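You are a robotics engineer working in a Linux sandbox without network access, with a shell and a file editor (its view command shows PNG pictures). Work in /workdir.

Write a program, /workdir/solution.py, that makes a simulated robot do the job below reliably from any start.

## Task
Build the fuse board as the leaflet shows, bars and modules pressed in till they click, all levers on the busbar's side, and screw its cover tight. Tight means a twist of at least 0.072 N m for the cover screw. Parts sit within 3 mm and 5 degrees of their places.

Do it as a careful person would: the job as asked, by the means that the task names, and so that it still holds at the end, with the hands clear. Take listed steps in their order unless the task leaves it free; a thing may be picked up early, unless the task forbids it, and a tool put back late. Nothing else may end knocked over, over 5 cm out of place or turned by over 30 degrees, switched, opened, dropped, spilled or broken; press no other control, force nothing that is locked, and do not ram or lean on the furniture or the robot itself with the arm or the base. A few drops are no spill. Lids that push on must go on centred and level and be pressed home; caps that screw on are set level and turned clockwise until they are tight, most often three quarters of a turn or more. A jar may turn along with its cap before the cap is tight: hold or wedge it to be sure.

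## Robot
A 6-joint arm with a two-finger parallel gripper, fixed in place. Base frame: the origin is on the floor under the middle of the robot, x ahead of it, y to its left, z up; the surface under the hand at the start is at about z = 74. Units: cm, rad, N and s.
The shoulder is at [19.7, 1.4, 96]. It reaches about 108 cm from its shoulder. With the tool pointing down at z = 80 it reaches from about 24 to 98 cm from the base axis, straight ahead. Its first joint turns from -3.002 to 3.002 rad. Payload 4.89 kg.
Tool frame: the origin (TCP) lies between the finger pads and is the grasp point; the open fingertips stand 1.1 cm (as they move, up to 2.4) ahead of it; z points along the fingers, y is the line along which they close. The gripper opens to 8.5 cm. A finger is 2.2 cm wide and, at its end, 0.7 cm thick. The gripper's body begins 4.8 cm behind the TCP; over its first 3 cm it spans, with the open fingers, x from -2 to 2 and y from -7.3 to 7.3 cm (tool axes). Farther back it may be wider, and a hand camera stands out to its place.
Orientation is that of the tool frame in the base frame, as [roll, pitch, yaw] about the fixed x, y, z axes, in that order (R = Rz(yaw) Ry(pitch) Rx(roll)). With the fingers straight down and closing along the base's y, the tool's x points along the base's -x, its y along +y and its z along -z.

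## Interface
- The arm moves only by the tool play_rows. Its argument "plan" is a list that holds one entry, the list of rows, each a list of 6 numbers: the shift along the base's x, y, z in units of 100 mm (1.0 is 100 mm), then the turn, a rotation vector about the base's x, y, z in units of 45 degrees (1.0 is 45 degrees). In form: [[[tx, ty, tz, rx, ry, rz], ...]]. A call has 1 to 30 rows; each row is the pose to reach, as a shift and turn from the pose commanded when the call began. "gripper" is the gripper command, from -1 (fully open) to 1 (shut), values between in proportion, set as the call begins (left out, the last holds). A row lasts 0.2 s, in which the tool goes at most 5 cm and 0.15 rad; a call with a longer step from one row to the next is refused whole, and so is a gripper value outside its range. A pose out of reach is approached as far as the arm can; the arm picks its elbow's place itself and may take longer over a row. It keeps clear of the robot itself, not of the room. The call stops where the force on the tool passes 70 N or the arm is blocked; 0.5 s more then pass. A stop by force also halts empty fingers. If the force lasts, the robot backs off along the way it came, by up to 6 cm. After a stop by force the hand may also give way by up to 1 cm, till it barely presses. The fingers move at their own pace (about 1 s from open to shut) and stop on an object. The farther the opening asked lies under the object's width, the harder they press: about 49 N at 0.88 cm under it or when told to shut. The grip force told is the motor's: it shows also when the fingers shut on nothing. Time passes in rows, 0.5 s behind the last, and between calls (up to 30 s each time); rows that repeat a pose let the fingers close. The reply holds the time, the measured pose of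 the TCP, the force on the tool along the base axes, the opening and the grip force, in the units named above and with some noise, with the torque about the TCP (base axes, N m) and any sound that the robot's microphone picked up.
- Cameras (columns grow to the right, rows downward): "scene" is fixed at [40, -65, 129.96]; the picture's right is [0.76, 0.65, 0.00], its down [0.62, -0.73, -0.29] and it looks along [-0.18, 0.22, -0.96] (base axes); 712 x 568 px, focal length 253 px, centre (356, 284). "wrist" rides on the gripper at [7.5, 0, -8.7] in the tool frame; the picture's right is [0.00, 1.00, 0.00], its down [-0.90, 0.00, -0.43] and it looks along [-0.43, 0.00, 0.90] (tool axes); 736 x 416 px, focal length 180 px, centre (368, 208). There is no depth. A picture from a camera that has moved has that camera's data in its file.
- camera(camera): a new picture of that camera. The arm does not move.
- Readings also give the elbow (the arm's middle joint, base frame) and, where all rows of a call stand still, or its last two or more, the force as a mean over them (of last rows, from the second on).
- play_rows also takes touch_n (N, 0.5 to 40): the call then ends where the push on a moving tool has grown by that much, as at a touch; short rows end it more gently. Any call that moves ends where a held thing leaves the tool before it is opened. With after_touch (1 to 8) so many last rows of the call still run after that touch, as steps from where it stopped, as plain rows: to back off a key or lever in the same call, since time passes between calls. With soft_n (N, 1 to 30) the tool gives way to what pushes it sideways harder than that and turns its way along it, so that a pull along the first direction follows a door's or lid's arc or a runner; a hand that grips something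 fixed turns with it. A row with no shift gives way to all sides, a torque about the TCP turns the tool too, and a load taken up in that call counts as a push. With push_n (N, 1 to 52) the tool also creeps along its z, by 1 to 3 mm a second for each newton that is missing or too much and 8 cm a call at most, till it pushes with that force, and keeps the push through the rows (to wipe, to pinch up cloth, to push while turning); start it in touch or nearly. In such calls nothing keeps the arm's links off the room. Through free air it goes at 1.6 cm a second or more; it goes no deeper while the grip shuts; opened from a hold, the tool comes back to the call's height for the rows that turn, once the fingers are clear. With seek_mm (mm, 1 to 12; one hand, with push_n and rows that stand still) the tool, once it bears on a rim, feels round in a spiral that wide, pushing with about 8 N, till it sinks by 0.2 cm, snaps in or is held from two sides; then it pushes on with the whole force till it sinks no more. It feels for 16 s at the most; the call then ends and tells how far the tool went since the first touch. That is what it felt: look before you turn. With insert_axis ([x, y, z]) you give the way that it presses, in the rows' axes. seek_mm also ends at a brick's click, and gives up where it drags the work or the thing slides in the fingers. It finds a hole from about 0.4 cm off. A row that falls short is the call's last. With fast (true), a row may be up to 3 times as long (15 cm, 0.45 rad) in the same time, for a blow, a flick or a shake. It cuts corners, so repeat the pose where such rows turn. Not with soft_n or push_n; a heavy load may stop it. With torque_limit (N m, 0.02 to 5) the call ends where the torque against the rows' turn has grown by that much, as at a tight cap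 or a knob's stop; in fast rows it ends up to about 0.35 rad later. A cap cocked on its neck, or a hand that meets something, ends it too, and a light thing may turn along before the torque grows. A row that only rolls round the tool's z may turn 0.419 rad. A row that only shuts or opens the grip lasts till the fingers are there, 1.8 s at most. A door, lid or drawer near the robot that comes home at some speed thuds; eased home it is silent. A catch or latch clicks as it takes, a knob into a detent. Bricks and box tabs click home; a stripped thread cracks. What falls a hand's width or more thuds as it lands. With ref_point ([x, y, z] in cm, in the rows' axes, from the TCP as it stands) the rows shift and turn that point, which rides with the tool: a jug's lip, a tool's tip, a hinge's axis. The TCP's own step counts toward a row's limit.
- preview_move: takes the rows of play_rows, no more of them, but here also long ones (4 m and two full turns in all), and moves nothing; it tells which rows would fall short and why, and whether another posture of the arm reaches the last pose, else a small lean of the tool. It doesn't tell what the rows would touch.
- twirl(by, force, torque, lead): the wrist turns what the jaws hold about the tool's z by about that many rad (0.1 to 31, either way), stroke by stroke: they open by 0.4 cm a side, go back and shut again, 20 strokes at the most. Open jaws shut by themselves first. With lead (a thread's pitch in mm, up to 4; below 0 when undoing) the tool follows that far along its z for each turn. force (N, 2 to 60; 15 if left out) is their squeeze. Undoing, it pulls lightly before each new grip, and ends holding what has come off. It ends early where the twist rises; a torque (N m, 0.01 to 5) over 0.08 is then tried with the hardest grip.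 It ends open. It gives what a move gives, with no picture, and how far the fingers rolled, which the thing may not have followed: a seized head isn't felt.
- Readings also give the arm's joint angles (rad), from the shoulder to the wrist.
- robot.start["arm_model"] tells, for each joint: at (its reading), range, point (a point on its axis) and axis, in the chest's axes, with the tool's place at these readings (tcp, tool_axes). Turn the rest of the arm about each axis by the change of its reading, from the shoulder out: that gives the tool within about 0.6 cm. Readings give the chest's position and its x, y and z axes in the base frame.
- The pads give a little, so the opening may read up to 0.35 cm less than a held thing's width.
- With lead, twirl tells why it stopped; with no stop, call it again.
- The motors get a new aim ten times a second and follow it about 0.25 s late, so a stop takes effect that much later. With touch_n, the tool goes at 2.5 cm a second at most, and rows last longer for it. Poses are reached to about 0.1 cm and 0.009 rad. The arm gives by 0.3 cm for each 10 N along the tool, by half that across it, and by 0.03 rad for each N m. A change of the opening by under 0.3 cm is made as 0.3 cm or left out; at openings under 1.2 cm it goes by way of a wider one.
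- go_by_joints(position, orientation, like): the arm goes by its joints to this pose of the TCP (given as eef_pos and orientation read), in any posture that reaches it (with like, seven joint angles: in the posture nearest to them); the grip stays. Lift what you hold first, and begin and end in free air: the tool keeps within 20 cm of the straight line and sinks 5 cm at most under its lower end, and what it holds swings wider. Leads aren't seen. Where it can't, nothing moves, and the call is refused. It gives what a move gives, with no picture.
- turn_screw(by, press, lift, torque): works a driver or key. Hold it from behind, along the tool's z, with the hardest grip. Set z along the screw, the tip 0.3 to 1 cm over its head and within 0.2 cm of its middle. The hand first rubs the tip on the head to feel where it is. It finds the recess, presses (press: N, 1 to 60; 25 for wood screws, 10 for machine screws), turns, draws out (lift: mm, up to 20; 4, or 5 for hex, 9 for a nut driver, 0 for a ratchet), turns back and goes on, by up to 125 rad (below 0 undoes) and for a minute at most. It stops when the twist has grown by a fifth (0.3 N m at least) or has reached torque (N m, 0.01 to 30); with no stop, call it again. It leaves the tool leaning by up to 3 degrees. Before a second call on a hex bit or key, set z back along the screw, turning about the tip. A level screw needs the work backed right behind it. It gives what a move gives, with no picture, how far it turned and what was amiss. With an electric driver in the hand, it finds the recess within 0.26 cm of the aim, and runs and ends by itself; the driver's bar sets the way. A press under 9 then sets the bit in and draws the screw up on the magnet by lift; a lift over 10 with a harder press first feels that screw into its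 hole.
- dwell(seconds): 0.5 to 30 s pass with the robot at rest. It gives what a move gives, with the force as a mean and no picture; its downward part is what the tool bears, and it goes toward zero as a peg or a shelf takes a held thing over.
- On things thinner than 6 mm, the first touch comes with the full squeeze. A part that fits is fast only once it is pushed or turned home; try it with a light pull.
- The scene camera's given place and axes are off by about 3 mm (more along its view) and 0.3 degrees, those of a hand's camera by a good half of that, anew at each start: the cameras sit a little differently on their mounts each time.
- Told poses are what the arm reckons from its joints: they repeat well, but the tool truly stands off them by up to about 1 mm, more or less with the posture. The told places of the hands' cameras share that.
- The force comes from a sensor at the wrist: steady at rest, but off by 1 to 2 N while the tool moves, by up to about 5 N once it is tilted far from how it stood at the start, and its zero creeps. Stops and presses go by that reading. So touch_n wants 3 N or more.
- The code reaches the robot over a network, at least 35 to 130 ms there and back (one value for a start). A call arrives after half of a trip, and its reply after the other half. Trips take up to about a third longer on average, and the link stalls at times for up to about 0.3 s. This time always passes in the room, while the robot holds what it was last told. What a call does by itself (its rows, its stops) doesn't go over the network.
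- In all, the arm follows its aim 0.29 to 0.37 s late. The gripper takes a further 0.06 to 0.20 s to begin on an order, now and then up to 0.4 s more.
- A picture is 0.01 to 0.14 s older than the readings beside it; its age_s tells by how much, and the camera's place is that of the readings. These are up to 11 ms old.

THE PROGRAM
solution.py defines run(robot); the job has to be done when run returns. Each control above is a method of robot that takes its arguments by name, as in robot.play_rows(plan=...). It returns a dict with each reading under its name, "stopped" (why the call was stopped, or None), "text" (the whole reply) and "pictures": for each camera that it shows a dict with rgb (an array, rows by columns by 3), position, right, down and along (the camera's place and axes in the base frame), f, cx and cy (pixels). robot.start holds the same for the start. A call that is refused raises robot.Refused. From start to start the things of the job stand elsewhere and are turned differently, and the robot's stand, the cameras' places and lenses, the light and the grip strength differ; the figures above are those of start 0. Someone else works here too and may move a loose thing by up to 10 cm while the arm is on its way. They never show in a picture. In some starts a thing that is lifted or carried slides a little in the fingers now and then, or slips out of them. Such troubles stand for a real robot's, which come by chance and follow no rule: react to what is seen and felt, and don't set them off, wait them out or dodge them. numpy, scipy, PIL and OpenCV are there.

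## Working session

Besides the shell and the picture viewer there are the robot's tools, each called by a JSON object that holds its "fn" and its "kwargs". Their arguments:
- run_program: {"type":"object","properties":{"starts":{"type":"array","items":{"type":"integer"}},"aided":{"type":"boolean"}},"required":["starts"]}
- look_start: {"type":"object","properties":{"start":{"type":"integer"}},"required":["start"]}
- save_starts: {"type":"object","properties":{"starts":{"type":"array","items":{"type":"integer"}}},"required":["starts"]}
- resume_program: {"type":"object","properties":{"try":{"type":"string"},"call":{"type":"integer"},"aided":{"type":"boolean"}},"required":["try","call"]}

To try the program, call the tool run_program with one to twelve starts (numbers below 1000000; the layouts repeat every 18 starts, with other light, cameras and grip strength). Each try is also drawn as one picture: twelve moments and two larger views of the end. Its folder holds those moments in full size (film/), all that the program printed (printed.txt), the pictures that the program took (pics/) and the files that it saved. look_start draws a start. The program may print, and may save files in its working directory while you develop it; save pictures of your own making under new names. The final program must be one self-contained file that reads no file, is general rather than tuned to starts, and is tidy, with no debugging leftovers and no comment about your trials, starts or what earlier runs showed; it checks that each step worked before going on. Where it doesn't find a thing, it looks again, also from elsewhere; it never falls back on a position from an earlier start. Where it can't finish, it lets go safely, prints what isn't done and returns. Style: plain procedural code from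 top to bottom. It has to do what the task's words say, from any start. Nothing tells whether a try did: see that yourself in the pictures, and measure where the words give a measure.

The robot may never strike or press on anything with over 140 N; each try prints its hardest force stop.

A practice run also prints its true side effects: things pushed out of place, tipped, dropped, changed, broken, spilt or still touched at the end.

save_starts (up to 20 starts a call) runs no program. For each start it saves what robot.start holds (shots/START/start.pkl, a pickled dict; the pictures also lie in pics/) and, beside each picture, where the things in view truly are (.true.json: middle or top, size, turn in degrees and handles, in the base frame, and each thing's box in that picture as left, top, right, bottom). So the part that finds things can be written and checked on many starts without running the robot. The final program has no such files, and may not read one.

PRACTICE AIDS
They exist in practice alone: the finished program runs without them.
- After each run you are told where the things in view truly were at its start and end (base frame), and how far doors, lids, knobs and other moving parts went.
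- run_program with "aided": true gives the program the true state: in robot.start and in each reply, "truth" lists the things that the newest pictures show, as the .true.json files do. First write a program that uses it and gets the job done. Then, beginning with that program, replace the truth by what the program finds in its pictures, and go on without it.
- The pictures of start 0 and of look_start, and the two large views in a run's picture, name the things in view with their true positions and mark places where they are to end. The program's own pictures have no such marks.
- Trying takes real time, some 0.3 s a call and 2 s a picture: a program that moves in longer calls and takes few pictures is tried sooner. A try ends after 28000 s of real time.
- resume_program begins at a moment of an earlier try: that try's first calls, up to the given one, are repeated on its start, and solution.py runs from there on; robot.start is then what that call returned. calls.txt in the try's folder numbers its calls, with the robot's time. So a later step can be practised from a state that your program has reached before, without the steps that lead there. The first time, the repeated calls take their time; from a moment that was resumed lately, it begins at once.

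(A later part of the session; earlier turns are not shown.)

```bash
cd /workdir && cat src/f_plan.py
```

```text
# ---------------------------------------------------------------- choosing grasps and places

TRANSFER_COST = 3.0
DRIVER_LEAN, DRIVER_GRIP = 31, 16.7


def add_grasp(kind, T, width, cost, final, lean, grope=False):
    """Lists a tool pose in the thing's frame as a grasp, with the rests in which it keeps the hand off the bench."""
    opening = min(width + 1.6, FULL_OPENING)
    if gap(moved(T, hand(opening)), kind.bulk) < 0.05:
        return
    rests = [-(rest @ T)[2, 2] > np.cos(np.radians(lean + 0.5))
             and all(lowest(moved(rest @ T, hand(w)[:2])) > 0 and lowest(moved(rest @ T, hand(w)[2:])) > 0.25 for w in (width, opening))
             and lowest(moved(rest @ T, hand(width)[2:7])) > 0.8 for rest in kind.rests]
    if any(rests):
        kind.grasps.append(Record(pose=T, width=width, cost=cost, final=final, rests=rests, grope=grope))


def add_grasps(kind, axis, width, centre, angles=range(0, 360, 15), floor=None, cost=0.0, final=False, lean=66):
    """Grasps that close along one of the thing's axes on the centre, coming from the angles given about that axis.
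    The fingertips stop short of the bench in each rest, and of the floor, a height on the thing."""
    for angle in angles:
        back = spin(axis, angle)[:3, 1 if axis == 2 else 2]
        limits = [(rest[2, :3], 0.15 - rest[2, 3]) for rest in kind.rests if rest[2, :3] @ back > 0.3] + [(UP, floor)] * bool(floor)
        for y in (AXES[axis], -AXES[axis]):
            x, tip = np.cross(back, y), centre - 0.9 * back
            for up, level in limits:
                tip = tip + up * max(0, level + PAD * abs(x @ up) - tip @ up)
            T = pose(np.column_stack([x, y, -back]), tip + back * fingertip(width))
            add_grasp(kind, T, width, cost + final * abs(angle) / 15, final, lean)


def list_grasps():
    """All the ways in which each kind of thing may be held. The final ones are those that can fit it."""
    for kind in (MAIN_SWITCH, LEAKAGE_SWITCH, ORANGE_BREAKER, BLUE_BREAKER, GREEN_BREAKER, BLANK):
        width = 2 * kind.bulk[0, 3]
        for aside in (0,) if width > 2 else (-0.5, 0.5) if kind is BLANK else (-0.5,):
            add_grasps(kind, 1, 4.44, (aside, 0, 5.9), [0], 5.0, final=True)
        add_grasps(kind, 1, 4.44, (0, 0, 4.0 if kind is BLANK else 5.6), floor=None if kind is BLANK else 4.85)
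        add_grasps(kind, 0, width, (0, 0, 4.5))
        for end in (-3.5, 3.5) * (kind is not BLANK):
            add_grasps(kind, 2, 4.68, (0, end + np.sign(end) * 0.3, 2.34), cost=1.0)
    add_grasps(BLANK, 2, 6.47, (0, 0, 3.715), cost=1.0)
    for kind in (EARTH_BAR, NEUTRAL_BAR):
        add_grasps(kind, 1, 0.9, (0, 0, 2.45), [0], 1.55, final=True)
        add_grasps(kind, 0, 8.0, (0, 0, 0.9), cost=0.5)
        add_grasps(kind, 1, 1.2, (0, 0, 0.9))
        for along in (-2.5, 0, 2.5):
            add_grasps(kind, 2, 2.4, (along, 0, 1.2), cost=0.2 * abs(along))
    add_grasps(BUSBAR, 1, 1.2, (0, 0, 1.6), [0], 0.75, final=True, lean=90)
    for along in (-4.5, 0.9, 4.5):
        add_grasps(BUSBAR, 1, 1.2, (along, 0, 0.9), cost=0.2 * abs(along))
        add_grasps(BUSBAR, 2, 2.6, (along, 0, 1.3), cost=0.2 * abs(along))
    add_grasps(ENTRY, 1, 1.38, (0, 0, 2.5), [0], 1.6, final=True)
    add_grasps(ENTRY, 1, 1.38, (0, 0, 1.9))
    add_grasps(ENTRY, 0, 4.6, (0, 0, 1.7))
    add_grasps(COVER, 1, 6.62, (0, 0, 2.0), range(-45, 46, 15), 1.3, final=True)
    add_grasps(DRIVER, 1, 3.26, (0, 0, 15.0), range(-135, -44, 15))
    add_grasps(DRIVER, 1, 3.26, (0, 0, DRIVER_GRIP), [-DRIVER_LEAN], final=True)
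    lying = SCREW.rests[0]
    for lean, turn in [(61, 180), (64, 180)] + [(lean, turn) for lean in (0, 30, -30, 45) for turn in (0, 180)]:
        corner = shift(lying[0, 3], 0, 0.04) @ spin(2, turn) @ spin(1, -lean) @ spin(0, 180)
        T = inverse(lying) @ corner @ shift(PAD * np.sign(lean), 0, -fingertip(0.8))
        add_grasp(SCREW, T, 0.8, abs(lean - 64) / 4 * (lean > 50), lean > 50, 66, grope=True)


def spots_for(thing, shun):
    """The roomiest free places on the bench, away from a point to shun if there is one, and a cost for each. A screw is best seen on clean wood."""
    low, size = arm.base[:2] + MAP_CORNER, MAP_SIZE
    x, y = np.meshgrid(np.arange(size[0]) + low[0], np.arange(size[1]) + low[1])
    room = distance_transform_edt(footprints(corners_of(obstacles(thing)), low, size, 1.0) == 0)
    inside, radius = distance_transform_edt(footprints([world.outline], low, size, 1.0)), np.hypot(x - arm.base[0], y - arm.base[1])
    cost = 0.15 * np.maximum(12 - room, 0) + 0.15 * np.maximum(20 - inside, 0) + 0.03 * abs(radius - 66)
    cost += (thing.kind is SCREW) * np.minimum(30 * cv2.blur(world.smears, (5, 5)), 2)
    cost[(room < 2.5) | (inside < 5) | (radius > 90)] = np.inf
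    if shun is not None:
        cost[np.hypot(x - shun[0], y - shun[1]) < 18] = np.inf
    spots = []
    while len(spots) < 24 and np.isfinite(cost.min()):
        best = np.unravel_index(cost.argmin(), cost.shape)
        spots.append((shift(x[best], y[best], world.bench), cost[best]))
        cost[np.hypot(x - x[best], y - y[best]) < 5.5] = np.inf
    return spots


def rest_of(thing):
    return int(np.argmax([rest[2, :3] @ thing.pose[2, :3] for rest in thing.kind.rests]))


def room_for_hand(T, width, others):
    """The clearance of the hand and arm at T, and the opening that the fingers have room for."""
    links = np.vstack([arm_outline(T), arm_outline(above(T, hand(width), world.bench + world.headroom))])
    room = min(gap(moved(T, hand(width)), others), gap(links, others) - 1, lowest(links) - world.bench - 1)
    for opening in np.minimum(width + np.array([1.6, 0.9, 0.6 if width < 1 else 0.9]), FULL_OPENING):
        opened = gap(moved(T, hand(opening)), others)
        if opened > 0.5:
            break
    return min(room, opened), opening


def room_for_thing(kind, T, others):
    boxes = moved(T, kind.bulk)
    return min(gap(boxes, others), *[cv2.pointPolygonTest(world.outline, tuple(p), True) - 1 for p in boxes[:, :2]])


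def plan(thing, goals=(), fitting=False, shun=None, without=None):
    """The first transfer of the cheapest way to bring a thing to one of the goals, setting it down and taking it anew as needed.
    Without goals, any free place away from the point to shun will do. Gives None if there is no way."""
    kind, others = thing.kind, obstacles(thing, without)
    usable, final = np.array([g.rests for g in kind.grasps]).T, np.array([g.final for g in kind.grasps])
    rows = [(thing.pose, usable[rest_of(thing)], 0.0)] + [(T, final if fitting else usable[0], 0.0) for T in goals]
    rows += [(spot @ spin(2, yaw) @ rest, usable[k], price) for spot, price in spots_for(thing, shun)
             for k, rest in enumerate(kind.rests) for yaw in range(0, 360, 15) if goals or k == rest_of(thing)]
    places, allowed, prices = map(np.array, zip(*rows))
    tools = places[:, None] @ np.array([g.pose for g in kind.grasps])
    lifted = tools.copy()
    lifted[..., 2, 3] += np.maximum(world.bench + world.headroom + 1 - places[:, 2:3, 3], 4)
    cost = strain(tools) + prices[:, None] / 2 + [g.cost for g in kind.grasps] + world.whim * world.dice.random(allowed.shape)
    cost[~(allowed & reachable(tools) & reachable(lifted))] = np.inf
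    ends, openings = np.arange(1, 1 + len(goals) if goals else len(places)), {}
    while True:
        to_go = np.full(len(places), np.inf)
        to_go[ends] = 0
        for _ in range(4):
            holding = (cost + to_go[:, None]).min(0)
            to_go = np.minimum(to_go, (cost + holding).min(1) + TRANSFER_COST)
        if np.isinf(to_go[0]):
            return None
        path, place = [], 0
        while to_go[place] > 0:
            grasp = (cost[place] + holding).argmin()
            path += [(place, grasp), (place := (cost[:, grasp] + to_go).argmin(), grasp)]
        unchecked = [pair for pair in path if pair not in openings]
        if not unchecked:
            return Record(grasp=kind.grasps[path[0][1]], opening=openings[path[0]], place=places[path[1][0]],
                                   release=openings[path[1]], last=len(path) == 2)
        for place, grasp in unchecked:
            room, openings[place, grasp] = room_for_hand(tools[place, grasp], kind.grasps[grasp].width, others)
            if fitting and place in ends:
                cost[place, grasp] += np.inf if room < 0.1 else 0
            else:
                cost[place, grasp] += np.inf if room < 0.3 else 1.2 * max(0, 1.5 - room)
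            if place > len(goals) and room_for_thing(kind, places[place], others) < 1.5:
                cost[place] = np.inf


def pinches(thing):
    """The tool poses whose pads would meet two opposite faces of a thing as it lies, each with a cost and the thing's width there."""
    boxes, middle, grain = moved(thing.pose, thing.kind.bulk), middle_of(thing), 0.2
    line_up, found = np.arange(-thing.kind.radius - 2, thing.kind.radius + 3.6, grain), []
    for y in thing.pose[:3, :3].T[abs(thing.pose[2, :3]) < 0.8]:
        for angle in range(-60, 61, 15):
            back = rotation_matrix(y * np.radians(angle)) @ unit(UP - y[2] * y)
            plane = middle + line_up[:, None, None] * np.cross(back, y) + line_up[:, None] * back
            faces = [40 - first_hit((plane + 40 * way).reshape(-1, 3), np.tile(-way, (plane.size // 3, 1)), boxes)[0] for way in (y, -y)]
            faces = sliding_window_view(np.reshape(faces, (2, *plane.shape[:2])), (11, 18), (1, 2))[:, ::2, ::2]
            reach = faces.max((3, 4))
            area = (faces > reach[..., None, None] - 0.1).all(0).sum((2, 3)) * grain ** 2
            for i, j in np.argwhere((area > 0.2) & (reach.sum(0) < 8.1)):
                width, tip = reach[:, i, j].sum(), plane[2 * i + 5, 2 * j] - grain / 2 * back + y * (reach[0, i, j] - reach[1, i, j]) / 2
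                cost = 1 / area[i, j] + 0.25 * np.linalg.norm((tip + back - middle)[:2])
                found += [(cost, width, pose(np.column_stack([np.cross(back, way), way, -back]), tip + fingertip(width) * back)) for way in (y, -y)]
    return found


def way_in(T):
    """The steepest direction in the plane of the pads."""
    return unit(UP - T[2, 1] * T[:3, 1])


def room_to_pinch(thing, T, width, others):
    """The clearance of the hand on its way in to a pinch, and the opening that suits it best."""
    body, rooms = moved(thing.pose, thing.kind.bulk), []
    for spare in np.minimum((1.8, 1.1, 0.7, 0.45), FULL_OPENING - width):
        room = min(spare / 2, lowest(moved(T, hand(width))) - world.bench + 0.2, gap(moved(T, hand(width)), others, 1.0))
        for far in (0, 1.5, 3):
            outline = moved(shift(*far * way_in(T)) @ T, hand(width + spare))
            room = min(room, gap(outline, others, 1.0), gap(outline, body, 1.0) + 0.1) if room > -0.1 else room
        rooms.append((room, width + spare))
    return max(rooms)


def ways_to_lay(thing, T, opening):
    """The rests in which a thing held by the tool pose T can be laid on the bench; if there is none, the way it lies now."""
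    kind, outline = thing.kind, moved(inverse(thing.pose) @ T, hand(opening))
    rests = [rest for rest in kind.rests if (rest @ inverse(thing.pose) @ T)[2, 2] < -0.4
             and lowest(moved(rest, outline[:2])) > -0.3 and lowest(moved(rest, outline[2:])) > 0.2]
    as_it_is = pose(thing.pose[:3, :3]) @ pose(place=-kind.middle)
    return rests or [raised(as_it_is, -lowest(moved(as_it_is, np.vstack([kind.bulk, outline]))))], bool(rests)


def place_to_lay(thing, T, opening):
    """A free place on the bench for a thing held by the tool pose T; None if there is none."""
    grasp, others = inverse(thing.pose) @ T, obstacles(thing)
    choices = [(price, spot @ spin(2, yaw) @ rest) for rest in ways_to_lay(thing, T, opening)[0]
               for spot, price in spots_for(thing, None) for yaw in range(0, 360, 30)]
    for _, place in sorted(choices, key=lambda c: c[0] + strain(c[1] @ grasp)):
        if reachable(place @ grasp) and reachable(raised(place @ grasp, world.headroom + 1)):
            if room_for_thing(thing.kind, place, others) > 2 and room_for_hand(place @ grasp, opening, others)[0] > 0.5:
                return place
    return None


def reachable_from_above(T):
    return reachable(T) and reachable(raised(T, max(4, world.bench + world.headroom + 3 - T[2, 3])))


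def best_pinch(thing, others):
    """The best way to take a thing as it lies, with its cost, which is infinite if there is no way."""
    best = Record(cost=np.inf)
    choices = [(cost + strain(T) + world.whim * world.dice.random(), round(width, 2), T) for cost, width, T in pinches(thing)]
    for cost, width, T in sorted(choices, key=lambda c: c[0]):
        if cost < best.cost and gap(moved(T, pads(width + 0.4)), others, 0.1) > -0.05 and reachable_from_above(T):
            cost += 2.0 * (not ways_to_lay(thing, T, width)[1])
            if cost < best.cost and gap(arm_outline(T), others) > 1:
                room, opening = room_to_pinch(thing, T, width, others)
                cost += 8 * max(0, 0.5 - room)
                if room > -0.05 and cost < best.cost:
                    best = Record(cost=cost, tool=T, width=width, opening=opening)
    return best


def plan_nudge(thing):
    """A tool pose that sets the fingertips on a thing, the shift that drags it to where it is best taken, and the cost of taking it there."""
    body, others, choices = moved(thing.pose, thing.kind.bulk), obstacles(thing), [Record(cost=np.inf)]
    top = middle_of(thing) + 20 * UP
    top -= min(first_hit(top, -UP[None], body)[0][0], 20) * UP
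    tools = [pose(place=top) @ spin(2, side) @ spin(1, lean) @ tool_down(fingertip(NEARLY_SHUT) * UP, turn)
             for lean in (0, 20, 40) for side in range(0, 360 if lean else 1, 45) for turn in range(0, 360, 15)]
    tools = sorted(filter(reachable_from_above, tools), key=strain)
    for side in range(0, 360, 45):
        steps = [shift(*far * spin(2, heading(world.case.pose[:3, 0]) + side)[:2, 0]) for far in (0, 1, 2, 3, 4)]
        steps = list(takewhile(lambda S: gap(moved(raised(S, 0.15), body), others) > min(0, gap(body, others)) - 0.1, steps))
        for T in tools if len(steps) > 1 else []:
            if all(gap(np.vstack([moved(S @ T, hand(NEARLY_SHUT)), arm_outline(S @ T)]), others) > 0.1 for S in steps):
                after = Record(kind=thing.kind, pose=steps[-1] @ thing.pose)
                choices.append(Record(cost=min(best_pinch(after, others).cost, 30 - len(steps) + 4 * world.dice.random()), tool=T, way=steps[-1]))
                break
    return min(choices, key=lambda choice: choice.cost)
```

```bash
cd /workdir && cat src/g_moves.py src/h_fit.py
```

```text
# ---------------------------------------------------------------- picking up and setting down

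def hold(thing, grip):
    """Notes what the hand holds, if anything, and its pose in the tool frame."""
    arm.held, arm.grip, arm.slipped = thing, grip, False
    arm.load = moved(grip, thing.kind.bulk) if thing else NO_BOXES


def height_over(T):
    return arm.at[2, 3] - T[2, 3]


def squeeze(kind, width, least=0.2):
    """Closes the fingers on a thing as hard as carrying it needs; long things need the most.
    Returns whether they met it before the least opening; closing further on a thing that lies askew would shoot it out."""
    step = 0.9 if kind.radius > 7 else 0.4
    for opening in np.arange(width - step, -step, -step):
        set_opening(opening, 3)
        if arm.reply["grip_force"] > 15 or arm.opening < least:
            break
    return arm.opening > least


def pick(thing, grasp, opening):
    """Takes a thing off the bench, after a last look at it."""
    arm.heard = ""
    set_opening(FULL_OPENING)
    travel(hover(thing.pose @ grasp.pose))
    if not refit(thing, look()):
        raise Trouble(f"the {thing.kind.name} is no longer where it was seen")
    T = thing.pose @ grasp.pose
    set_opening(opening)
    settle(raised(T, height_over(T)))
    if not feel(raised(T, 1.8)):
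        settle(raised(T, 1.8))
        if not feel(raised(T, 0.4 * grasp.grope), 4, 0.2) and grasp.grope and feel(raised(T, -0.4), 3, 0.05):
            glide(raised(arm.aim, 0.06))
    if abs(height_over(T)) > 0.35:
        raise Trouble(f"the fingers did not get down beside the {thing.kind.name}")
    x, _, z = np.zeros(3) if grasp.grope else apply(inverse(arm.at), T[:3, 3])
    if not squeeze(thing.kind, grasp.width, grasp.width - 0.45) or arm.opening > grasp.width + 0.3:
        set_opening(opening, 2)
        world.screw_shift = min(world.screw_shift + 0.07 * grasp.grope, 0.22)
        raise Trouble(f"the fingers missed the {thing.kind.name}")
    hold(thing, shift(x, 0, z) @ inverse(grasp.pose))
    if thing.kind is DRIVER and world.home is None:
        world.home = thing.pose
    arm.width, arm.back = arm.opening, Record(place=thing.pose, release=opening, grip=arm.grip)
    glide(raised(arm.aim, 2), 0.5)
    check_hold()


def still_held():
    return arm.held is not None and not arm.slipped and arm.opening > 0.2 and arm.reply["grip_force"] > 2


def check_hold():
    if not still_held() or arm.opening < 0.8 * arm.width - 0.2:
        raise Trouble(f"the {arm.held.kind.name} slipped")


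def check_grip(view):
    """Corrects the pose of the held thing in the fingers. A slide is taken for true only if it suits the view much better."""
    check_hold()
    kind, twists = arm.held.kind, np.kron(np.eye(2), arm.at[:3, :3].T)
    if kind in (SCREW, DRIVER):
        return
    T, share = fit(kind, arm.at @ arm.grip, [view], freedom=twists[:2])
    slid, better = fit(kind, align(kind, T, [view], NO_BOXES, 1.0, twists[::2]), [view], freedom=twists[[0, 1, 2, 4]])
    if max(share, better - 0.1) > 0.4:
        hold(arm.held, inverse(arm.at) @ (slid if better > share + 0.2 else T))


def let_go(opening):
    """Takes the load off the fingers, opens them and lifts the hand clear."""
    arm.held.pose = arm.at @ arm.grip
    hold(None, None)
    play([arm.aim] * 2)
    set_opening(opening, 3)
    glide(raised(arm.aim, 2), 0.5)
    glide(hover(arm.aim))


def lower(place, opening, anyway=False):
    """Lowers the held thing on to its place on the bench, and lets it go."""
    thing, T = arm.held, place @ inverse(arm.grip)
    touched = height_over(T) > 0.9 and feel(raised(T, 0.8)) or feel(raised(T, -0.6), 3, 0.08)
    check_hold()
    if "out of reach" in arm.reply["text"] or not (anyway or touched and height_over(T) < 0.8):
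        raise Trouble(f"the {thing.kind.name} did not come down on the bench")
    glide(raised(arm.aim, 0.05))
    let_go(opening)
    thing.pose = shift(*(thing.pose - place)[:2, 3]) @ place


def put(place, opening, anyway=False):
    """Carries the held thing to a place on the bench and sets it down."""
    travel(hover(place @ inverse(arm.grip)))
    check_grip(look())
    T = place @ inverse(arm.grip)
    settle(raised(T, height_over(T)))
    lower(place, opening, anyway)


def set_back():
    """Puts the held thing down where it was taken from."""
    glide(hover(arm.aim), 1.0)
    if arm.held.kind is DRIVER and degrees_between(arm.grip, arm.back.grip) > 5:
        lay_driver()
    else:
        put(arm.back.place, arm.back.release, anyway=True)


def pinch(thing, grasp):
    """Grips a thing where it lies, and notes a free place to set it down."""
    T, place = grasp.tool, place_to_lay(thing, grasp.tool, grasp.opening)
    if place is None:
        raise Trouble(f"there is no free place for the {thing.kind.name}")
    start = shift(*3 * way_in(T)) @ T
    set_opening(grasp.opening)
    travel(hover(start))
    settle(raised(start, height_over(start)))
    if not feel(start):
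        settle(start)
        if feel(shift(*-(0.8 if thing.kind in (SCREW, DRIVER) else 0.2) * way_in(T)) @ T, 3, 0.1):
            glide(raised(arm.aim, 0.06))
    if height_over(T) > 0.7:
        raise Trouble(f"the fingers did not get down beside the {thing.kind.name}")
    if not squeeze(thing.kind, grasp.width):
        set_opening(grasp.opening, 2)
        world.misses, world.gone = world.misses + [middle_of(thing)], world.gone + [thing]
        raise Trouble(f"the fingers missed the {thing.kind.name}")
    hold(thing, inverse(arm.at) @ thing.pose)
    arm.width, arm.back = arm.opening, Record(place=place, release=grasp.opening, grip=arm.grip)


def nudge(thing, drag):
    """Drags a thing a little way with the fingertips, out of a spot where it is hard to take."""
    if np.isinf(drag.cost):
        raise Trouble(f"there is no way to take the {thing.kind.name}")
    set_opening(NEARLY_SHUT)
    travel(raised(drag.tool, 3))
    if feel(raised(drag.tool, -1), 3, 0.1):
        feel(drag.way @ arm.aim, 10, 0.2)
    glide(raised(arm.aim, 2), 0.5)
    glide(hover(arm.aim))
    thing.pose = raised(drag.way @ thing.pose, 0.15)


def rescue(thing):
    """Brings a thing that the usual grasps can't take to a free place, or at least to a better one."""
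    grasp = best_pinch(thing, obstacles(thing))
    doubt = grasp.cost + 30 * (world.whim * world.dice.random() > 0.6)
    if doubt > 8 and (drag := plan_nudge(thing)).cost + 3 <= doubt:
        nudge(thing, drag)
        return
    pinch(thing, grasp)
    glide(raised(arm.aim, 0.2))
    if feel(raised(arm.aim, 3), 10 if thing.kind is COVER else 7, 0.2):
        glide(thing.pose @ inverse(arm.grip), 0.3)
        let_go(grasp.opening)
        raise Trouble(f"the {thing.kind.name} is stuck")
    set_back()


def recover():
    """Gets the hand empty and clear after a trouble, and looks for what has slipped out of it."""
    for _ in range(3):
        try:
            if still_held():
                set_back()
        except Trouble as trouble:
            print(f"Trouble: {trouble}.")
    lost = arm.held
    if still_held():
        feel(raised(arm.at, -30))
    if lost:
        let_go(arm.width + 1.0)
    glide(hover(arm.aim), 1.0)
    if lost:
        find_again(lost)
    find_the_gone()


def make_room(thing, goals, fitting):
    """Moves a loose part that alone keeps a thing from being taken. Returns whether there was one."""
    place = middle_of(thing)
    parts = [t for t in world.things if t is not thing and t.kind.grasps and t.kind is not DRIVER and not astray(t)]
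    for part in sorted(parts, key=lambda t: np.linalg.norm(middle_of(t) - place))[:6]:
        if plan(thing, goals, fitting, without=part):
            locate(part)
            transfer = plan(part, shun=place)
            if transfer:
                pick(part, transfer.grasp, transfer.opening)
                put(transfer.place, transfer.release)
                locate(part)
                return True
    return False


def fetch(thing, goals, fitting):
    """Takes a thing up with a grasp that brings it to one of the goals, turning it over on the way as needed."""
    for _ in range(9):
        locate(thing)
        mark_gone([world.view], middle_of(thing))
        find_the_gone()
        transfer = not astray(thing) and plan(thing, goals, fitting)
        if not transfer:
            if astray(thing) or not make_room(thing, goals, fitting):
                rescue(thing)
            continue
        pick(thing, transfer.grasp, transfer.opening)
        if transfer.last:
            return transfer
        put(transfer.place, transfer.release)
    raise Trouble(f"the {thing.kind.name} could not be turned the right way")


# ---------------------------------------------------------------- fitting the parts

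def step_of(kind, place, turns, rim, clicks=True, beside=0.0):
    """A part's place in the case, the turns about it that are as good, and how much higher the part rests when it misses its seat.
    Down to the height beside, it keeps a little off its neighbour."""
    return Record(kind=kind, site=shift(*place), turns=turns, rim=rim, clicks=clicks, beside=beside)


EITHER_WAY = (0, 180)
COVER_TOP, SCREW_X = 7.7, 11.7
STEPS = [step_of(BUSBAR, (-1.8, -6.42, 3.25), EITHER_WAY, 0.45),
         step_of(NEUTRAL_BAR, (5.6, 6.6, 3.25), EITHER_WAY, 0.45),
         step_of(EARTH_BAR, (-5.6, 6.6, 3.25), EITHER_WAY, 0.45),
         *[step_of(ENTRY, (x, 9.865, 4.0), EITHER_WAY, 2.9, clicks=False) for x in (6, -6)],
         *[step_of(kind, (x, 0, 2.5), [0], 0.54, beside=1.2) for kind, x in (
             (MAIN_SWITCH, 8.12), (LEAKAGE_SWITCH, 4.53), (ORANGE_BREAKER, 1.85), (ORANGE_BREAKER, 0.05), (BLUE_BREAKER, -1.75),
             (BLUE_BREAKER, -3.55), (GREEN_BREAKER, -5.35), (GREEN_BREAKER, -7.15))],
         step_of(BLANK, (-9.0, 0, 2.5), EITHER_WAY, 0.54, beside=2.6),
         step_of(COVER, (0, 0, 6.6), [0], 0.6, clicks=False),
         *[step_of(SCREW, (x, 0, COVER_TOP + 1.0), range(0, 360, 15), 0.6, clicks=False) for x in (SCREW_X, -SCREW_X)]]
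TAPS = sorted(((0.13 * (i + j % 2 / 2), 0.11 * j) for i in range(-4, 4) for j in range(-3, 4)), key=lambda o: np.hypot(*o))[:31]


def along_case(T, x, y=0.0):
    return shift(*world.case.pose[:3, :2] @ (x, y)) @ T


def tap(T, newtons):
    """Takes the held thing over the tool pose T and lowers it till it touches. Gives the height reached."""
    settle(raised(T, arm.aim[2, 3] - T[2, 3]))
    feel(raised(T, -0.6), newtons, 0.1)
    check_hold()
    return height_over(T)


def press(most, depth=0.8):
    """Grips hard and pushes down step by step, till it clicks or the force or the depth is reached, then eases off."""
    set_opening(0, 4)
    start, force = arm.at, arm.force[2]
    while arm.force[2] - force < most and height_over(start) > -depth and not clicked():
        if not play([raised(arm.aim, -0.2)] * 3):
            break
    glide(raised(arm.aim, max(0, height_over(arm.aim) - 0.05)), 0.3)


def clicked():
    return "snap" in arm.heard


def click_in(step, T):
    """Feels for the rim beside the seat, then for a spot where the part sinks under the rim, and presses it there."""
    newtons, start, presses = 9 if step.beside else 4, arm.aim, 0
    for x in (0, -0.1, 0.1, -0.2, 0.2):
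        rim = tap(along_case(T, x, 0.5), newtons)
        if rim < step.rim + 0.7:
            break
        glide(raised(arm.aim, start[2, 3] - arm.aim[2, 3]), 0.5)
    else:
        return False
    for dx, y in dict.fromkeys((dx * (not step.beside), y) for dx, y in TAPS):
        glide(raised(arm.aim, max(rim, step.rim) + 0.35 - height_over(T)), 0.5)
        height = tap(along_case(T, x + dx, y), newtons)
        if height < rim - 0.18:
            press(52)
            presses += 1
        if clicked() or presses == 3:
            break
        rim = max(rim, height) if height < step.rim + 0.3 else rim
    return clicked()


def slide_in(step, T):
    """Feels for a spot where the part sinks into its place, and makes sure that it is all the way down."""
    presses = 0
    if step.kind is not SCREW:
        set_opening(0, 4)
    for x, y in TAPS:
        if 0.12 < tap(along_case(T, x, y), 4) < step.rim and step.kind is not SCREW:
            press(15, height_over(T) + 0.6)
            presses += 1
        if height_over(T) < (-0.18 if step.kind is SCREW else 0.35):
            glide(raised(arm.aim, 0.15 * (step.kind is SCREW)))
            return True
        if presses == 5:
            break
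        glide(raised(arm.aim, max(0.3, step.rim - height_over(T))), 0.5)
    return False


def seat(step, T):
    """Lowers the held part towards the tool pose T and brings it home."""
    start = along_case(T, -0.25 * bool(step.beside))
    settle(raised(start, height_over(T)))
    if feel(raised(start, max(step.beside, step.rim + 1.0))):
        glide(raised(arm.aim, 0.4))
    if not (click_in if step.clicks else slide_in)(step, T):
        raise Trouble(f"the {step.kind.name} did not go into its place")


def head_height(step):
    """Feels with the fingertips how far the screw at this step's hole stands up from the cover. They stop just short of the cover."""
    place = apply(world.case.pose, (step.site[0, 3], 0, COVER_TOP))
    T = tool_down(place + fingertip(NEARLY_SHUT) * UP, heading(arm.base - place))
    set_opening(NEARLY_SHUT)
    travel(raised(T, 2))
    settle(raised(T, 2))
    feel(raised(T, 0.1), 3, 0.08)
    height = height_over(T)
    glide(raised(T, 2), 0.5)
    glide(hover(arm.aim))
    return height


def screw_stands(step):
    return 0.22 < head_height(step) < 1.05


def sits_in(step, thing):
    """Whether a part lies in its seat already, as it may after a fall."""
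    sites = [world.case.pose @ step.site @ spin(2, turn) for turn in step.turns]
    return any(distance(thing.pose, T) < 0.35 and degrees_between(thing.pose, T) < 5 for T in sites)


def carry_in(step, thing):
    """Fetches a part and brings it home in its seat."""
    case = world.case
    transfer = fetch(thing, [case.pose @ step.site @ spin(2, turn) for turn in step.turns], True)
    site = inverse(case.pose) @ transfer.place
    travel(hover(transfer.place @ inverse(arm.grip)))
    view = look()
    check_grip(view)
    if not refit(case, view):
        raise Trouble("the case is no longer where it was seen")
    seat(step, case.pose @ site @ inverse(arm.grip))
    let_go(transfer.release)


def press_in(thing, grasp):
    """Presses home a part that lies in its seat."""
    pinch(thing, grasp)
    press(52)
    if not clicked():
        raise Trouble(f"the {thing.kind.name} did not click")
    let_go(grasp.opening)


def install(step):
    """Puts a part into its place in the case."""
    case, thing = world.case, thing_of(step.kind)
    if world.whim:
        locate(case)
    if world.whim > 0.8 and not astray(thing):
        world.gone.append(thing)
    if step.clicks and sits_in(step, thing) and np.isfinite((grasp := best_pinch(thing, obstacles(thing))).cost):
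        press_in(thing, grasp)
    else:
        carry_in(step, thing)
    forget(thing)
    arm.heard = ""
    blocks = [(colour, bounds + step.site[:3, 3]) for colour, bounds in step.kind.blocks]
    case.kind = kind_of("case", case.kind.blocks + blocks, [UPRIGHT], CASE.grain)


def set_screw(step):
    """Stands a screw in its hole, which may take it out of the fingers. After a trouble, feels first whether one has dropped in."""
    def screws_at_hole():
        return [t for t in world.things if t.kind is SCREW and np.linalg.norm(middle_of(t) - apply(world.case.pose, step.site[:3, 3])) < 2]

    if world.whim:
        locate(world.case)
    if not world.whim or any(abs(t.pose[2, 2]) < 0.5 for t in screws_at_hole()) or not screw_stands(step):
        screw = thing_of(SCREW)
        try:
            carry_in(step, screw)
        except Trouble:
            if arm.held is not screw or still_held() or distance(arm.at @ arm.grip, world.case.pose @ step.site) > 0.7:
                raise
            let_go(1.4)
        forget(screw)
        if not screw_stands(step):
            raise Trouble("the screw does not stand in its hole")
    for screw in screws_at_hole():
        forget(screw)
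```

```bash
cd /workdir && cat src/i_screw.py src/z_run.py; cat exp/trace.py
```

```text
# ---------------------------------------------------------------- driving the screws

TIGHT = 0.072
STANDS = [shift(0, y, COVER_TOP) @ spin(2, turn) for y in (6.8, -6.8) for turn in (0, 180)]


def driver_pivot():
    """The point between the pads that the held screwdriver's axis passes through, in the tool frame."""
    return np.array([0, 0, fingertip(arm.width) - 0.9])


def hold_driver(tip):
    """Notes that the held screwdriver's tip is at a place in the tool frame."""
    back = unit(driver_pivot() - tip)
    x = unit(np.cross(arm.grip[:3, 1], back))
    hold(arm.held, pose(np.column_stack([x, np.cross(back, x), back]), tip))


def driver_length():
    """How far from its tip the screwdriver is held."""
    return np.linalg.norm(driver_pivot() - arm.grip[:3, 3])


def driver_lean():
    return np.degrees(np.arctan2(-arm.grip[0, 2], -arm.grip[2, 2]))


def over_cover(x, y):
    """The tool pose that stands the screwdriver upright on a spot of the cover, with the camera on the robot's side."""
    tip = apply(world.case.pose, (x, y, COVER_TOP))
    turn = tool_down(tip, heading(arm.base - tip))[:3, :3]
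    turn = Rotation.align_vectors(UP, turn @ arm.grip[:3, 2])[0].as_matrix() @ turn
    return pose(turn, tip - turn @ arm.grip[:3, 3])


def tilts_at(stand):
    """Three poses of the screwdriver with its tip on a spot of the cover, tilted to the robot and to either side."""
    P = world.case.pose @ stand
    sides = heading(arm.base - P[:3, 3]) - heading(P[:3, 0]) + np.array([100, 0, -100])
    return np.array([P @ spin(2, side) @ spin(1, 15) @ spin(2, -side) for side in sides])


def stand_on_cover(T):
    """Lowers the screwdriver towards the tool pose T till its tip meets the cover."""
    settle(raised(T, 2.7))
    if not feel(raised(T, -2.5), 3, 0.1):
        raise Trouble("the screwdriver did not meet the cover")
    check_hold()


def find_tip(stand):
    """Touches the cover with the screwdriver tilted three ways, which tells where its tip is.
    It may slide in the fingers, so this goes on till a touch repeats."""
    rows = []
    for P in np.tile(tilts_at(stand), (3, 1, 1)):
        stand_on_cover(P @ inverse(arm.grip))
        rows.append(arm.at[2] - (0, 0, 0, P[2, 3]))
        glide(raised(arm.aim, 2.5), 0.5)
        if len(rows) > 3:
            tip = np.linalg.solve(np.array(rows)[-3:, :3], -np.array(rows)[-3:, 3])
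            if abs(rows[-4] @ (*tip, 1)) < 0.08:
                break
    hold_driver(tip)


def swivel():
    """Lets the screwdriver turn between the loosened fingers, its tip on the cover, till it is in line with the tool."""
    grasps = [shift(z=21) @ spin(1, -angle) @ pose(FLIP) for angle in (0, DRIVER_LEAN)]
    stand = min(STANDS, key=lambda S: strain(tilts_at(S)[:, None] @ grasps).sum())
    travel(hover(world.case.pose @ stand @ inverse(arm.grip)))
    if not refit_case([look()]):
        raise Trouble("the case is no longer where it was seen")
    glide(hover(world.case.pose @ stand @ inverse(arm.grip)))
    for _ in range(4):
        find_tip(stand)
        if driver_length() > DRIVER_GRIP + 0.7 + 0.2 * world.whim:
            raise Trouble("the screwdriver is sliding out of the fingers")
        turn, pivot = driver_lean(), pose(place=driver_pivot())
        if abs(turn) < 1.2:
            break
        stand_on_cover(world.case.pose @ stand @ inverse(arm.grip))
        tip = apply(arm.at, arm.grip[:3, 3])
        set_opening(arm.opening - 0.28, 3)
        glide(raised(arm.aim, -0.55), 0.3)
        start = arm.aim
        play([start @ pivot @ spin(1, a) @ inverse(pivot) for a in np.linspace(0, turn, 3 + int(abs(turn) / 2))])
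        set_opening(0, 3)
        hold_driver(apply(inverse(arm.at), tip))
        glide(raised(arm.aim, 2.5), 0.5)


def lay_driver():
    """Lowers the screwdriver over its place with the tool as it stood for the pick: the tip lands first, and the handle turns between the pads."""
    grip = arm.back.grip @ shift(z=DRIVER_GRIP - driver_length())
    T = arm.back.place @ inverse(grip)
    travel(hover(T))
    if feel(raised(T, 0.2), 6, 0.3):
        set_opening(arm.opening - 0.28, 3)
        feel(raised(T, 0.2), 15, 0.3)
    hold(arm.held, grip)
    lower(arm.back.place, arm.back.release, anyway=True)


def drive(x):
    """Turns one screw till it is tight, with its head down on the cover. Where the tip finds no hold, takes aim anew."""
    for miss in TAPS[:5]:
        swivel()
        T, height = along_case(over_cover(x, 0), *miss), 0.45
        aside, way = over_cover(x / 2, 6), [raised(over_cover(x, 6), 2.5), raised(T, 2.5)]
        travel(raised(aside, 2.5))
        for corner in way:
            glide(corner, 1.0)
        for _ in range(12):
            settle(raised(T, height + 0.95))
            note(arm.robot.turn_screw(by=60, press=10, lift=4, torque=3 * TIGHT))
            arm.aim, height = arm.at, height_over(T)
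            reason, idle = arm.reply["stopped"], arm.reply["turned"] < 0.5
            check_hold()
            glide(raised(arm.aim, 0.95), 0.5)
            if reason or idle or height < -0.35:
                break
        for corner in way[::-1]:
            glide(corner, 1.0)
        stand_on_cover(aside)
        heights = height, height - height_over(aside)
        hold_driver(apply(arm.grip, -height_over(aside) * UP))
        glide(raised(arm.aim, 2.5), 0.5)
        if max(heights) < -0.3:
            raise Trouble("the screwdriver found no screw in the hole")
        if "twist" in str(reason) and min(heights) < 0.35:
            return
    raise Trouble("a screw did not get tight")


def tighten(loose):
    """Takes the screwdriver up, turns it in line with the tool, and drives home the screws that the list names."""
    locate(world.case)
    for _ in range(5):
        if astray(driver := thing_of(DRIVER)):
            rescue(driver)
            locate(driver)
    for step in loose if world.whim else []:
        set_screw(step)
    if loose:
        fetch(thing_of(DRIVER), [raised(world.case.pose @ stand, 3) for stand in STANDS], True)
        while loose:
            drive(loose[0].site[0, 3])
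            del loose[0]
        set_back()
        locate(world.case)
    loose += [step for step in STEPS[-2:] if not 0.22 < head_height(step) < 0.47]
    if loose:
        raise Trouble("a screw's head is not down on the cover")


def put_back():
    """Brings the screwdriver to where it lay at first."""
    driver = thing_of(DRIVER)
    locate(driver)
    for _ in range(3):
        if np.linalg.norm(middle_of(driver) - apply(world.home, DRIVER.middle)) < 2.5 and degrees_between(driver.pose, world.home) < 15:
            return
        transfer = fetch(driver, [world.home], False)
        put(transfer.place, transfer.release)
        locate(driver)
    raise Trouble("the screwdriver does not stay in its place")


# ---------------------------------------------------------------- the whole job

ATTEMPTS = 10


def begin(robot):
    arm.robot, arm.heard, arm.barred = robot, "", []
    hold(None, None)
    list_grasps()
    arm.base = np.array(robot.start["chest position"]) + 6 * np.array(robot.start["chest axes"][0])
    note(robot.start)
    arm.aim = arm.at
    world.bench, world.headroom, world.things, world.gone, world.album, world.home = 74.0, 20.0, [], [], [], None
    world.whim, world.dice, world.screw_shift = 0.0, np.random.default_rng(0), 0.08
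    world.mount = {"wrist": np.eye(4), "scene": np.eye(4)}
    world.tints = {"wrist": [], "scene": []}
    world.views = [view_of(camera, picture) for camera, picture in robot.start["pictures"].items()]
    swing = np.degrees(-1.5 - joints_for(arm.at)[0])
    if swing > 0:
        play([swung(arm.aim, arm.base, a) for a in np.linspace(0, swing, int(swing / 3) + 2)[1:]])


def persist(job, *details):
    """Does a job, trying again in a slightly different way after each trouble. Returns whether it got done."""
    world.misses = []
    for attempt in range(ATTEMPTS + 1):
        world.whim = min(0.3 * attempt, 2)
        try:
            if attempt:
                recover()
            if attempt < ATTEMPTS:
                job(*details)
                return True
        except Trouble as trouble:
            print(f"Trouble: {trouble}.")
    return False


def run(robot):
    begin(robot)
    jobs = [("finding the parts", survey)]
    for step in STEPS:
        name = f"fitting the {step.kind.name}"
        jobs += [(name, picture_case), (name, set_screw if step.kind is SCREW else install, step)]
    name = "tightening the screws"
    jobs += [(name, picture_case), (name, tighten, STEPS[-2:]), ("putting the screwdriver back", put_back)]
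    while jobs and persist(*jobs[0][1:]):
        del jobs[0]
    if jobs:
        print("Not done: " + ", ".join(dict.fromkeys(name for name, *_ in jobs)) + ".")
    else:
        print("The fuse board is built, its cover is screwed tight, and the screwdriver is back in its place.")


import pickle, time, traceback, sys
LOG = Record(share=0, shares=[], n=0, truth=None, calls=0, file=open('log.txt','w'), t0=time.time(), depth=0)
def log(*a): print(f"{LOG.calls:4d} {'  '*LOG.depth}", *a, file=LOG.file, flush=True)
def fmt(T): return f"{T[:3,3].round(2)} yaw {heading(T[:3,0]):.1f} up {T[2,:3].round(2)}"
def state(name):
    pickle.dump(dict(things=[(t.kind.name,t.pose,getattr(t,'score',1)) for t in world.things],outline=getattr(world,'outline',None),mount=world.mount['wrist'],tints=world.tints,bench=world.bench,
        base=arm.base,more=dict(home=world.home),calls=LOG.calls,blocks=world.case.kind.blocks if hasattr(world,'case') else None),open(name,'wb'))
def look(camera="wrist"):
    r = arm.robot.camera(camera=camera); p = r["pictures"][camera]; LOG.n += 1; LOG.calls += 1; LOG.truth = r.get('truth')
    d = {k: v for k, v in p.items() if k != 'rgb'}
    d.update(png=cv2.imencode('.png', p['rgb'])[1], cam=camera, at=arm.at, opening=arm.opening, load=arm.load, mount=world.mount['wrist'], truth=r.get('truth'),
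             tints=world.tints, things=[(t.kind.name, t.pose) for t in world.things], held=arm.held and (arm.held.kind.name, arm.grip))
    pickle.dump(d, open(f'view_{LOG.n:03d}.pkl', 'wb'))
    world.view = view_of(camera, p); world.view.n = LOG.n
    return world.view
def err(kind,T):
    if not LOG.truth: return ''
    c=apply(T,kind.middle if kind.name!='case' else CASE.middle); m=[q for q in LOG.truth if kind.name in q['name'] and (kind.name!='cover' or 'screw' not in q['name'])]
    if not m: return ''
    q=min(m,key=lambda q:np.linalg.norm(c-q['centre'])); return f"err {(c-q['centre']).round(2)} tyaw {q.get('yaw')} tilt {q.get('tilt')}"
_note=note
def note(reply):
    LOG.calls+=1; _note(reply)
    extra=[l for l in reply['text'].split('\n') if l.startswith('heard')]
    if getattr(LOG,'verbose',0) or extra or (reply.get('stopped') and 'as was asked' not in reply['stopped']) or 'out of reach' in reply['text']: log('   .',arm.at[:3,3].round(2),'F',arm.force,'w',arm.opening,reply.get('stopped'),extra)
def traced(name,show):
    f=globals()[name]
    def g(*a,**k):
        LOG.depth+=1
        try: r=f(*a,**k)
        except Trouble as e: LOG.depth-=1; log(name,'TROUBLE',e); raise
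        LOG.depth-=1; s=show(r,*a,**k)
        if s: log(name,s)
        return r
    globals()[name]=g
_find=find
def find(kind,*a):
    r=_find(kind,*a); log('find',kind.name,[(round(float(s),2),T[:2,3].round(1).tolist()) for s,T in r]); return r
_fit=fit
def fit(*a,**k):
    r=_fit(*a,**k); LOG.share=round(float(r[1]),2); LOG.shares=getattr(LOG,'shares',[])[-30:]+[LOG.share]; return r
traced('confirm',lambda r,t,T,*a: f"{t.kind.name} {r} view {LOG.n} {fmt(t.pose)} {err(t.kind,t.pose)}")
_refit=refit
def refit(t,v,*a):
    T=t.pose; r=_refit(t,v,*a); log('refit',t.kind.name,r,LOG.share,'view',LOG.n,'moved',(t.pose-T)[:2,3].round(2),round(degrees_between(t.pose,T),1),err(t.kind,t.pose)); return r
_check_grip=check_grip
def check_grip(v):
    g=arm.grip; _check_grip(v); log('grip',LOG.shares[-2:],'view',LOG.n,'changed',(apply(arm.grip,arm.held.kind.middle)-apply(g,arm.held.kind.middle)).round(2),round(degrees_between(arm.grip,g),1),err(arm.held.kind,arm.at@arm.grip))
_mark_gone=mark_gone
def mark_gone(v,p):
    LOG.shares=[]; _mark_gone(v,p); log('neighbours',LOG.shares[:14],[t.kind.name for t in world.gone] or '')
def tfmt(r): return r and f"last {r.last} w {r.grasp.width} back {(-r.grasp.pose[:3,2]).round(2)} open {r.opening:.1f}/{r.release:.1f} to {fmt(r.place)} q {joints_for(r.place@r.grasp.pose).round(1)}"
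traced('plan',lambda r,t,*a,**k: f"{t.kind.name} {tfmt(r)}")
traced('pick',lambda r,t,g,o: f"{t.kind.name} w {arm.opening} grip {arm.reply['grip_force']}")
traced('put',lambda r,*a,**k: "done")
_feel=feel
def feel(T,*a):
    r=_feel(T,*a)
    if r and sys._getframe(1).f_code.co_name!='tap': log('  touch',round(height_over(T),2),'over aim; z',round(arm.at[2,3]-world.bench,2),'F',arm.force)
    return r
traced('seat',lambda r,s,T: f"{s.kind.name} h {height_over(T):.2f} off {(world.case.pose[:3,:2].T@(arm.at-T)[:3,3]).round(2)}")
traced('press',lambda r,*a: f"{clicked()} z {arm.at[2,3]-world.bench:.2f}")
traced('tap',lambda r,T,*a: f"{r:.2f} at {apply(inverse(world.case.pose),apply(arm.at@arm.grip,(0,0,0))).round(2)} F {arm.force}")
traced('recover',lambda r: "done")
def after(r,*a):
    state(f'state_{LOG.calls-1:04d}.pkl'); return f"DONE {a[0].kind.name if a and hasattr(a[0],'kind') else ''} t {arm.reply['t']:.0f} real {time.time()-LOG.t0:.0f} cpu {time.process_time():.0f} mem {__import__('resource').getrusage(0).ru_maxrss//1000}"
traced('install',after); traced('set_screw',after); traced('survey',after)

def gfmt(): b=arm.grip[:3,2]; return f"tip {arm.grip[:3,3].round(2)} lean {np.degrees(np.arctan2(-b[0],-b[2])):.1f} len {np.linalg.norm(arm.grip[:3,3]-driver_pivot()):.2f} w {arm.opening} view {LOG.n}"
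traced('find_tip',lambda r,*a: gfmt()); traced('swivel',lambda r,*a: gfmt())
traced('drive',lambda r,*a: 'done'); traced('tighten',lambda r,*a: after(r)); traced('put_back',lambda r,*a: after(r)); traced('head_height',lambda r,*a: f"{r:.2f}")
_note2=note
def note(reply):
    tq=getattr(arm,'reply',reply)['torque'][2]; _note2(reply)
    if 'turned' in reply and arm.held: log(f"screw turned {reply['turned']} twist {reply['torque'][2]-tq:.2f} tip",apply(inverse(world.case.pose)@arm.at,arm.grip[:3,3]).round(2),reply['stopped'],f"real {time.time()-LOG.t0:.0f}")
class GaveUp(Exception): pass
_persist=persist
def persist(job,*d):
    n=[0]
    def job2(*d):
        n[0]+=1
        if time.time()-LOG.t0>getattr(LOG,"limit",8000) or getattr(LOG,'lost',0)>=2: raise GaveUp()
        try: return job(*d)
        except Trouble as e: LOG.lost=getattr(LOG,'lost',0)+('was not found' in str(e)); raise
    try: return _persist(job2,*d)
    except GaveUp: print('gave up (debug)'); return False

def cfmt(t): return f"{apply(inverse(world.case.pose),middle_of(t)).round(1)} tilt {np.degrees(np.arccos(np.clip(t.pose[2,2],-1,1))):.0f}"
_clues_in=clues_in
def clues_in(v,o,b=None):
    c=_clues_in(v,o,b); c.ids=(getattr(v,'n',None),b and b.n,b and b.case); return c
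_any_pose=any_pose
def any_pose(kind,guess,clues,low,high,others):
    T,s=_any_pose(kind,guess,clues,low,high,others); LOG.any=getattr(LOG,'any',0)+1
    pickle.dump(dict(kind=kind.name,guess=guess,ids=[c.ids for c in clues],low=low,high=high,others=others,T=T,score=s,case=world.case.pose),open(f'any_{LOG.any}.pkl','wb')); state(f'astate_{LOG.any}.pkl')
    log('any',LOG.any,kind.name,'case' if clues[0].ids[1] else 'bench',len(clues),f'score {s:.2f}',cfmt(Record(kind=kind,pose=T)),err(kind,T)); return T,s
_refit_case=refit_case
def refit_case(views):
    T=world.case.pose; r=_refit_case(views); log('album',len(views),r,LOG.shares[-2:],'view',LOG.n,'moved',(world.case.pose-T)[:2,3].round(2),round(degrees_between(world.case.pose,T),1),err(world.case.kind,world.case.pose)); return r
traced('find_again',lambda r,t: f"{t.kind.name} {r} astray {astray(t)} {cfmt(t)}")
traced('pinch',lambda r,t,g: f"{t.kind.name} cost {g.cost:.1f} open {g.opening:.1f} lean {np.degrees(np.arccos(-g.tool[2,2])):.0f} h {height_over(g.tool):.2f} w {arm.opening}")
traced('nudge',lambda r,t,d: f"{t.kind.name} cost {d.cost:.1f} by {(world.case.pose[:3,:2].T@d.way[:3,3]).round(1)}")
traced('rescue',lambda r,t: f"{t.kind.name} done astray {astray(t)}"); traced('press_in',lambda r,*a:'done'); traced('seek_everywhere',lambda r,t: f"{t.kind.name} {r}")
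```

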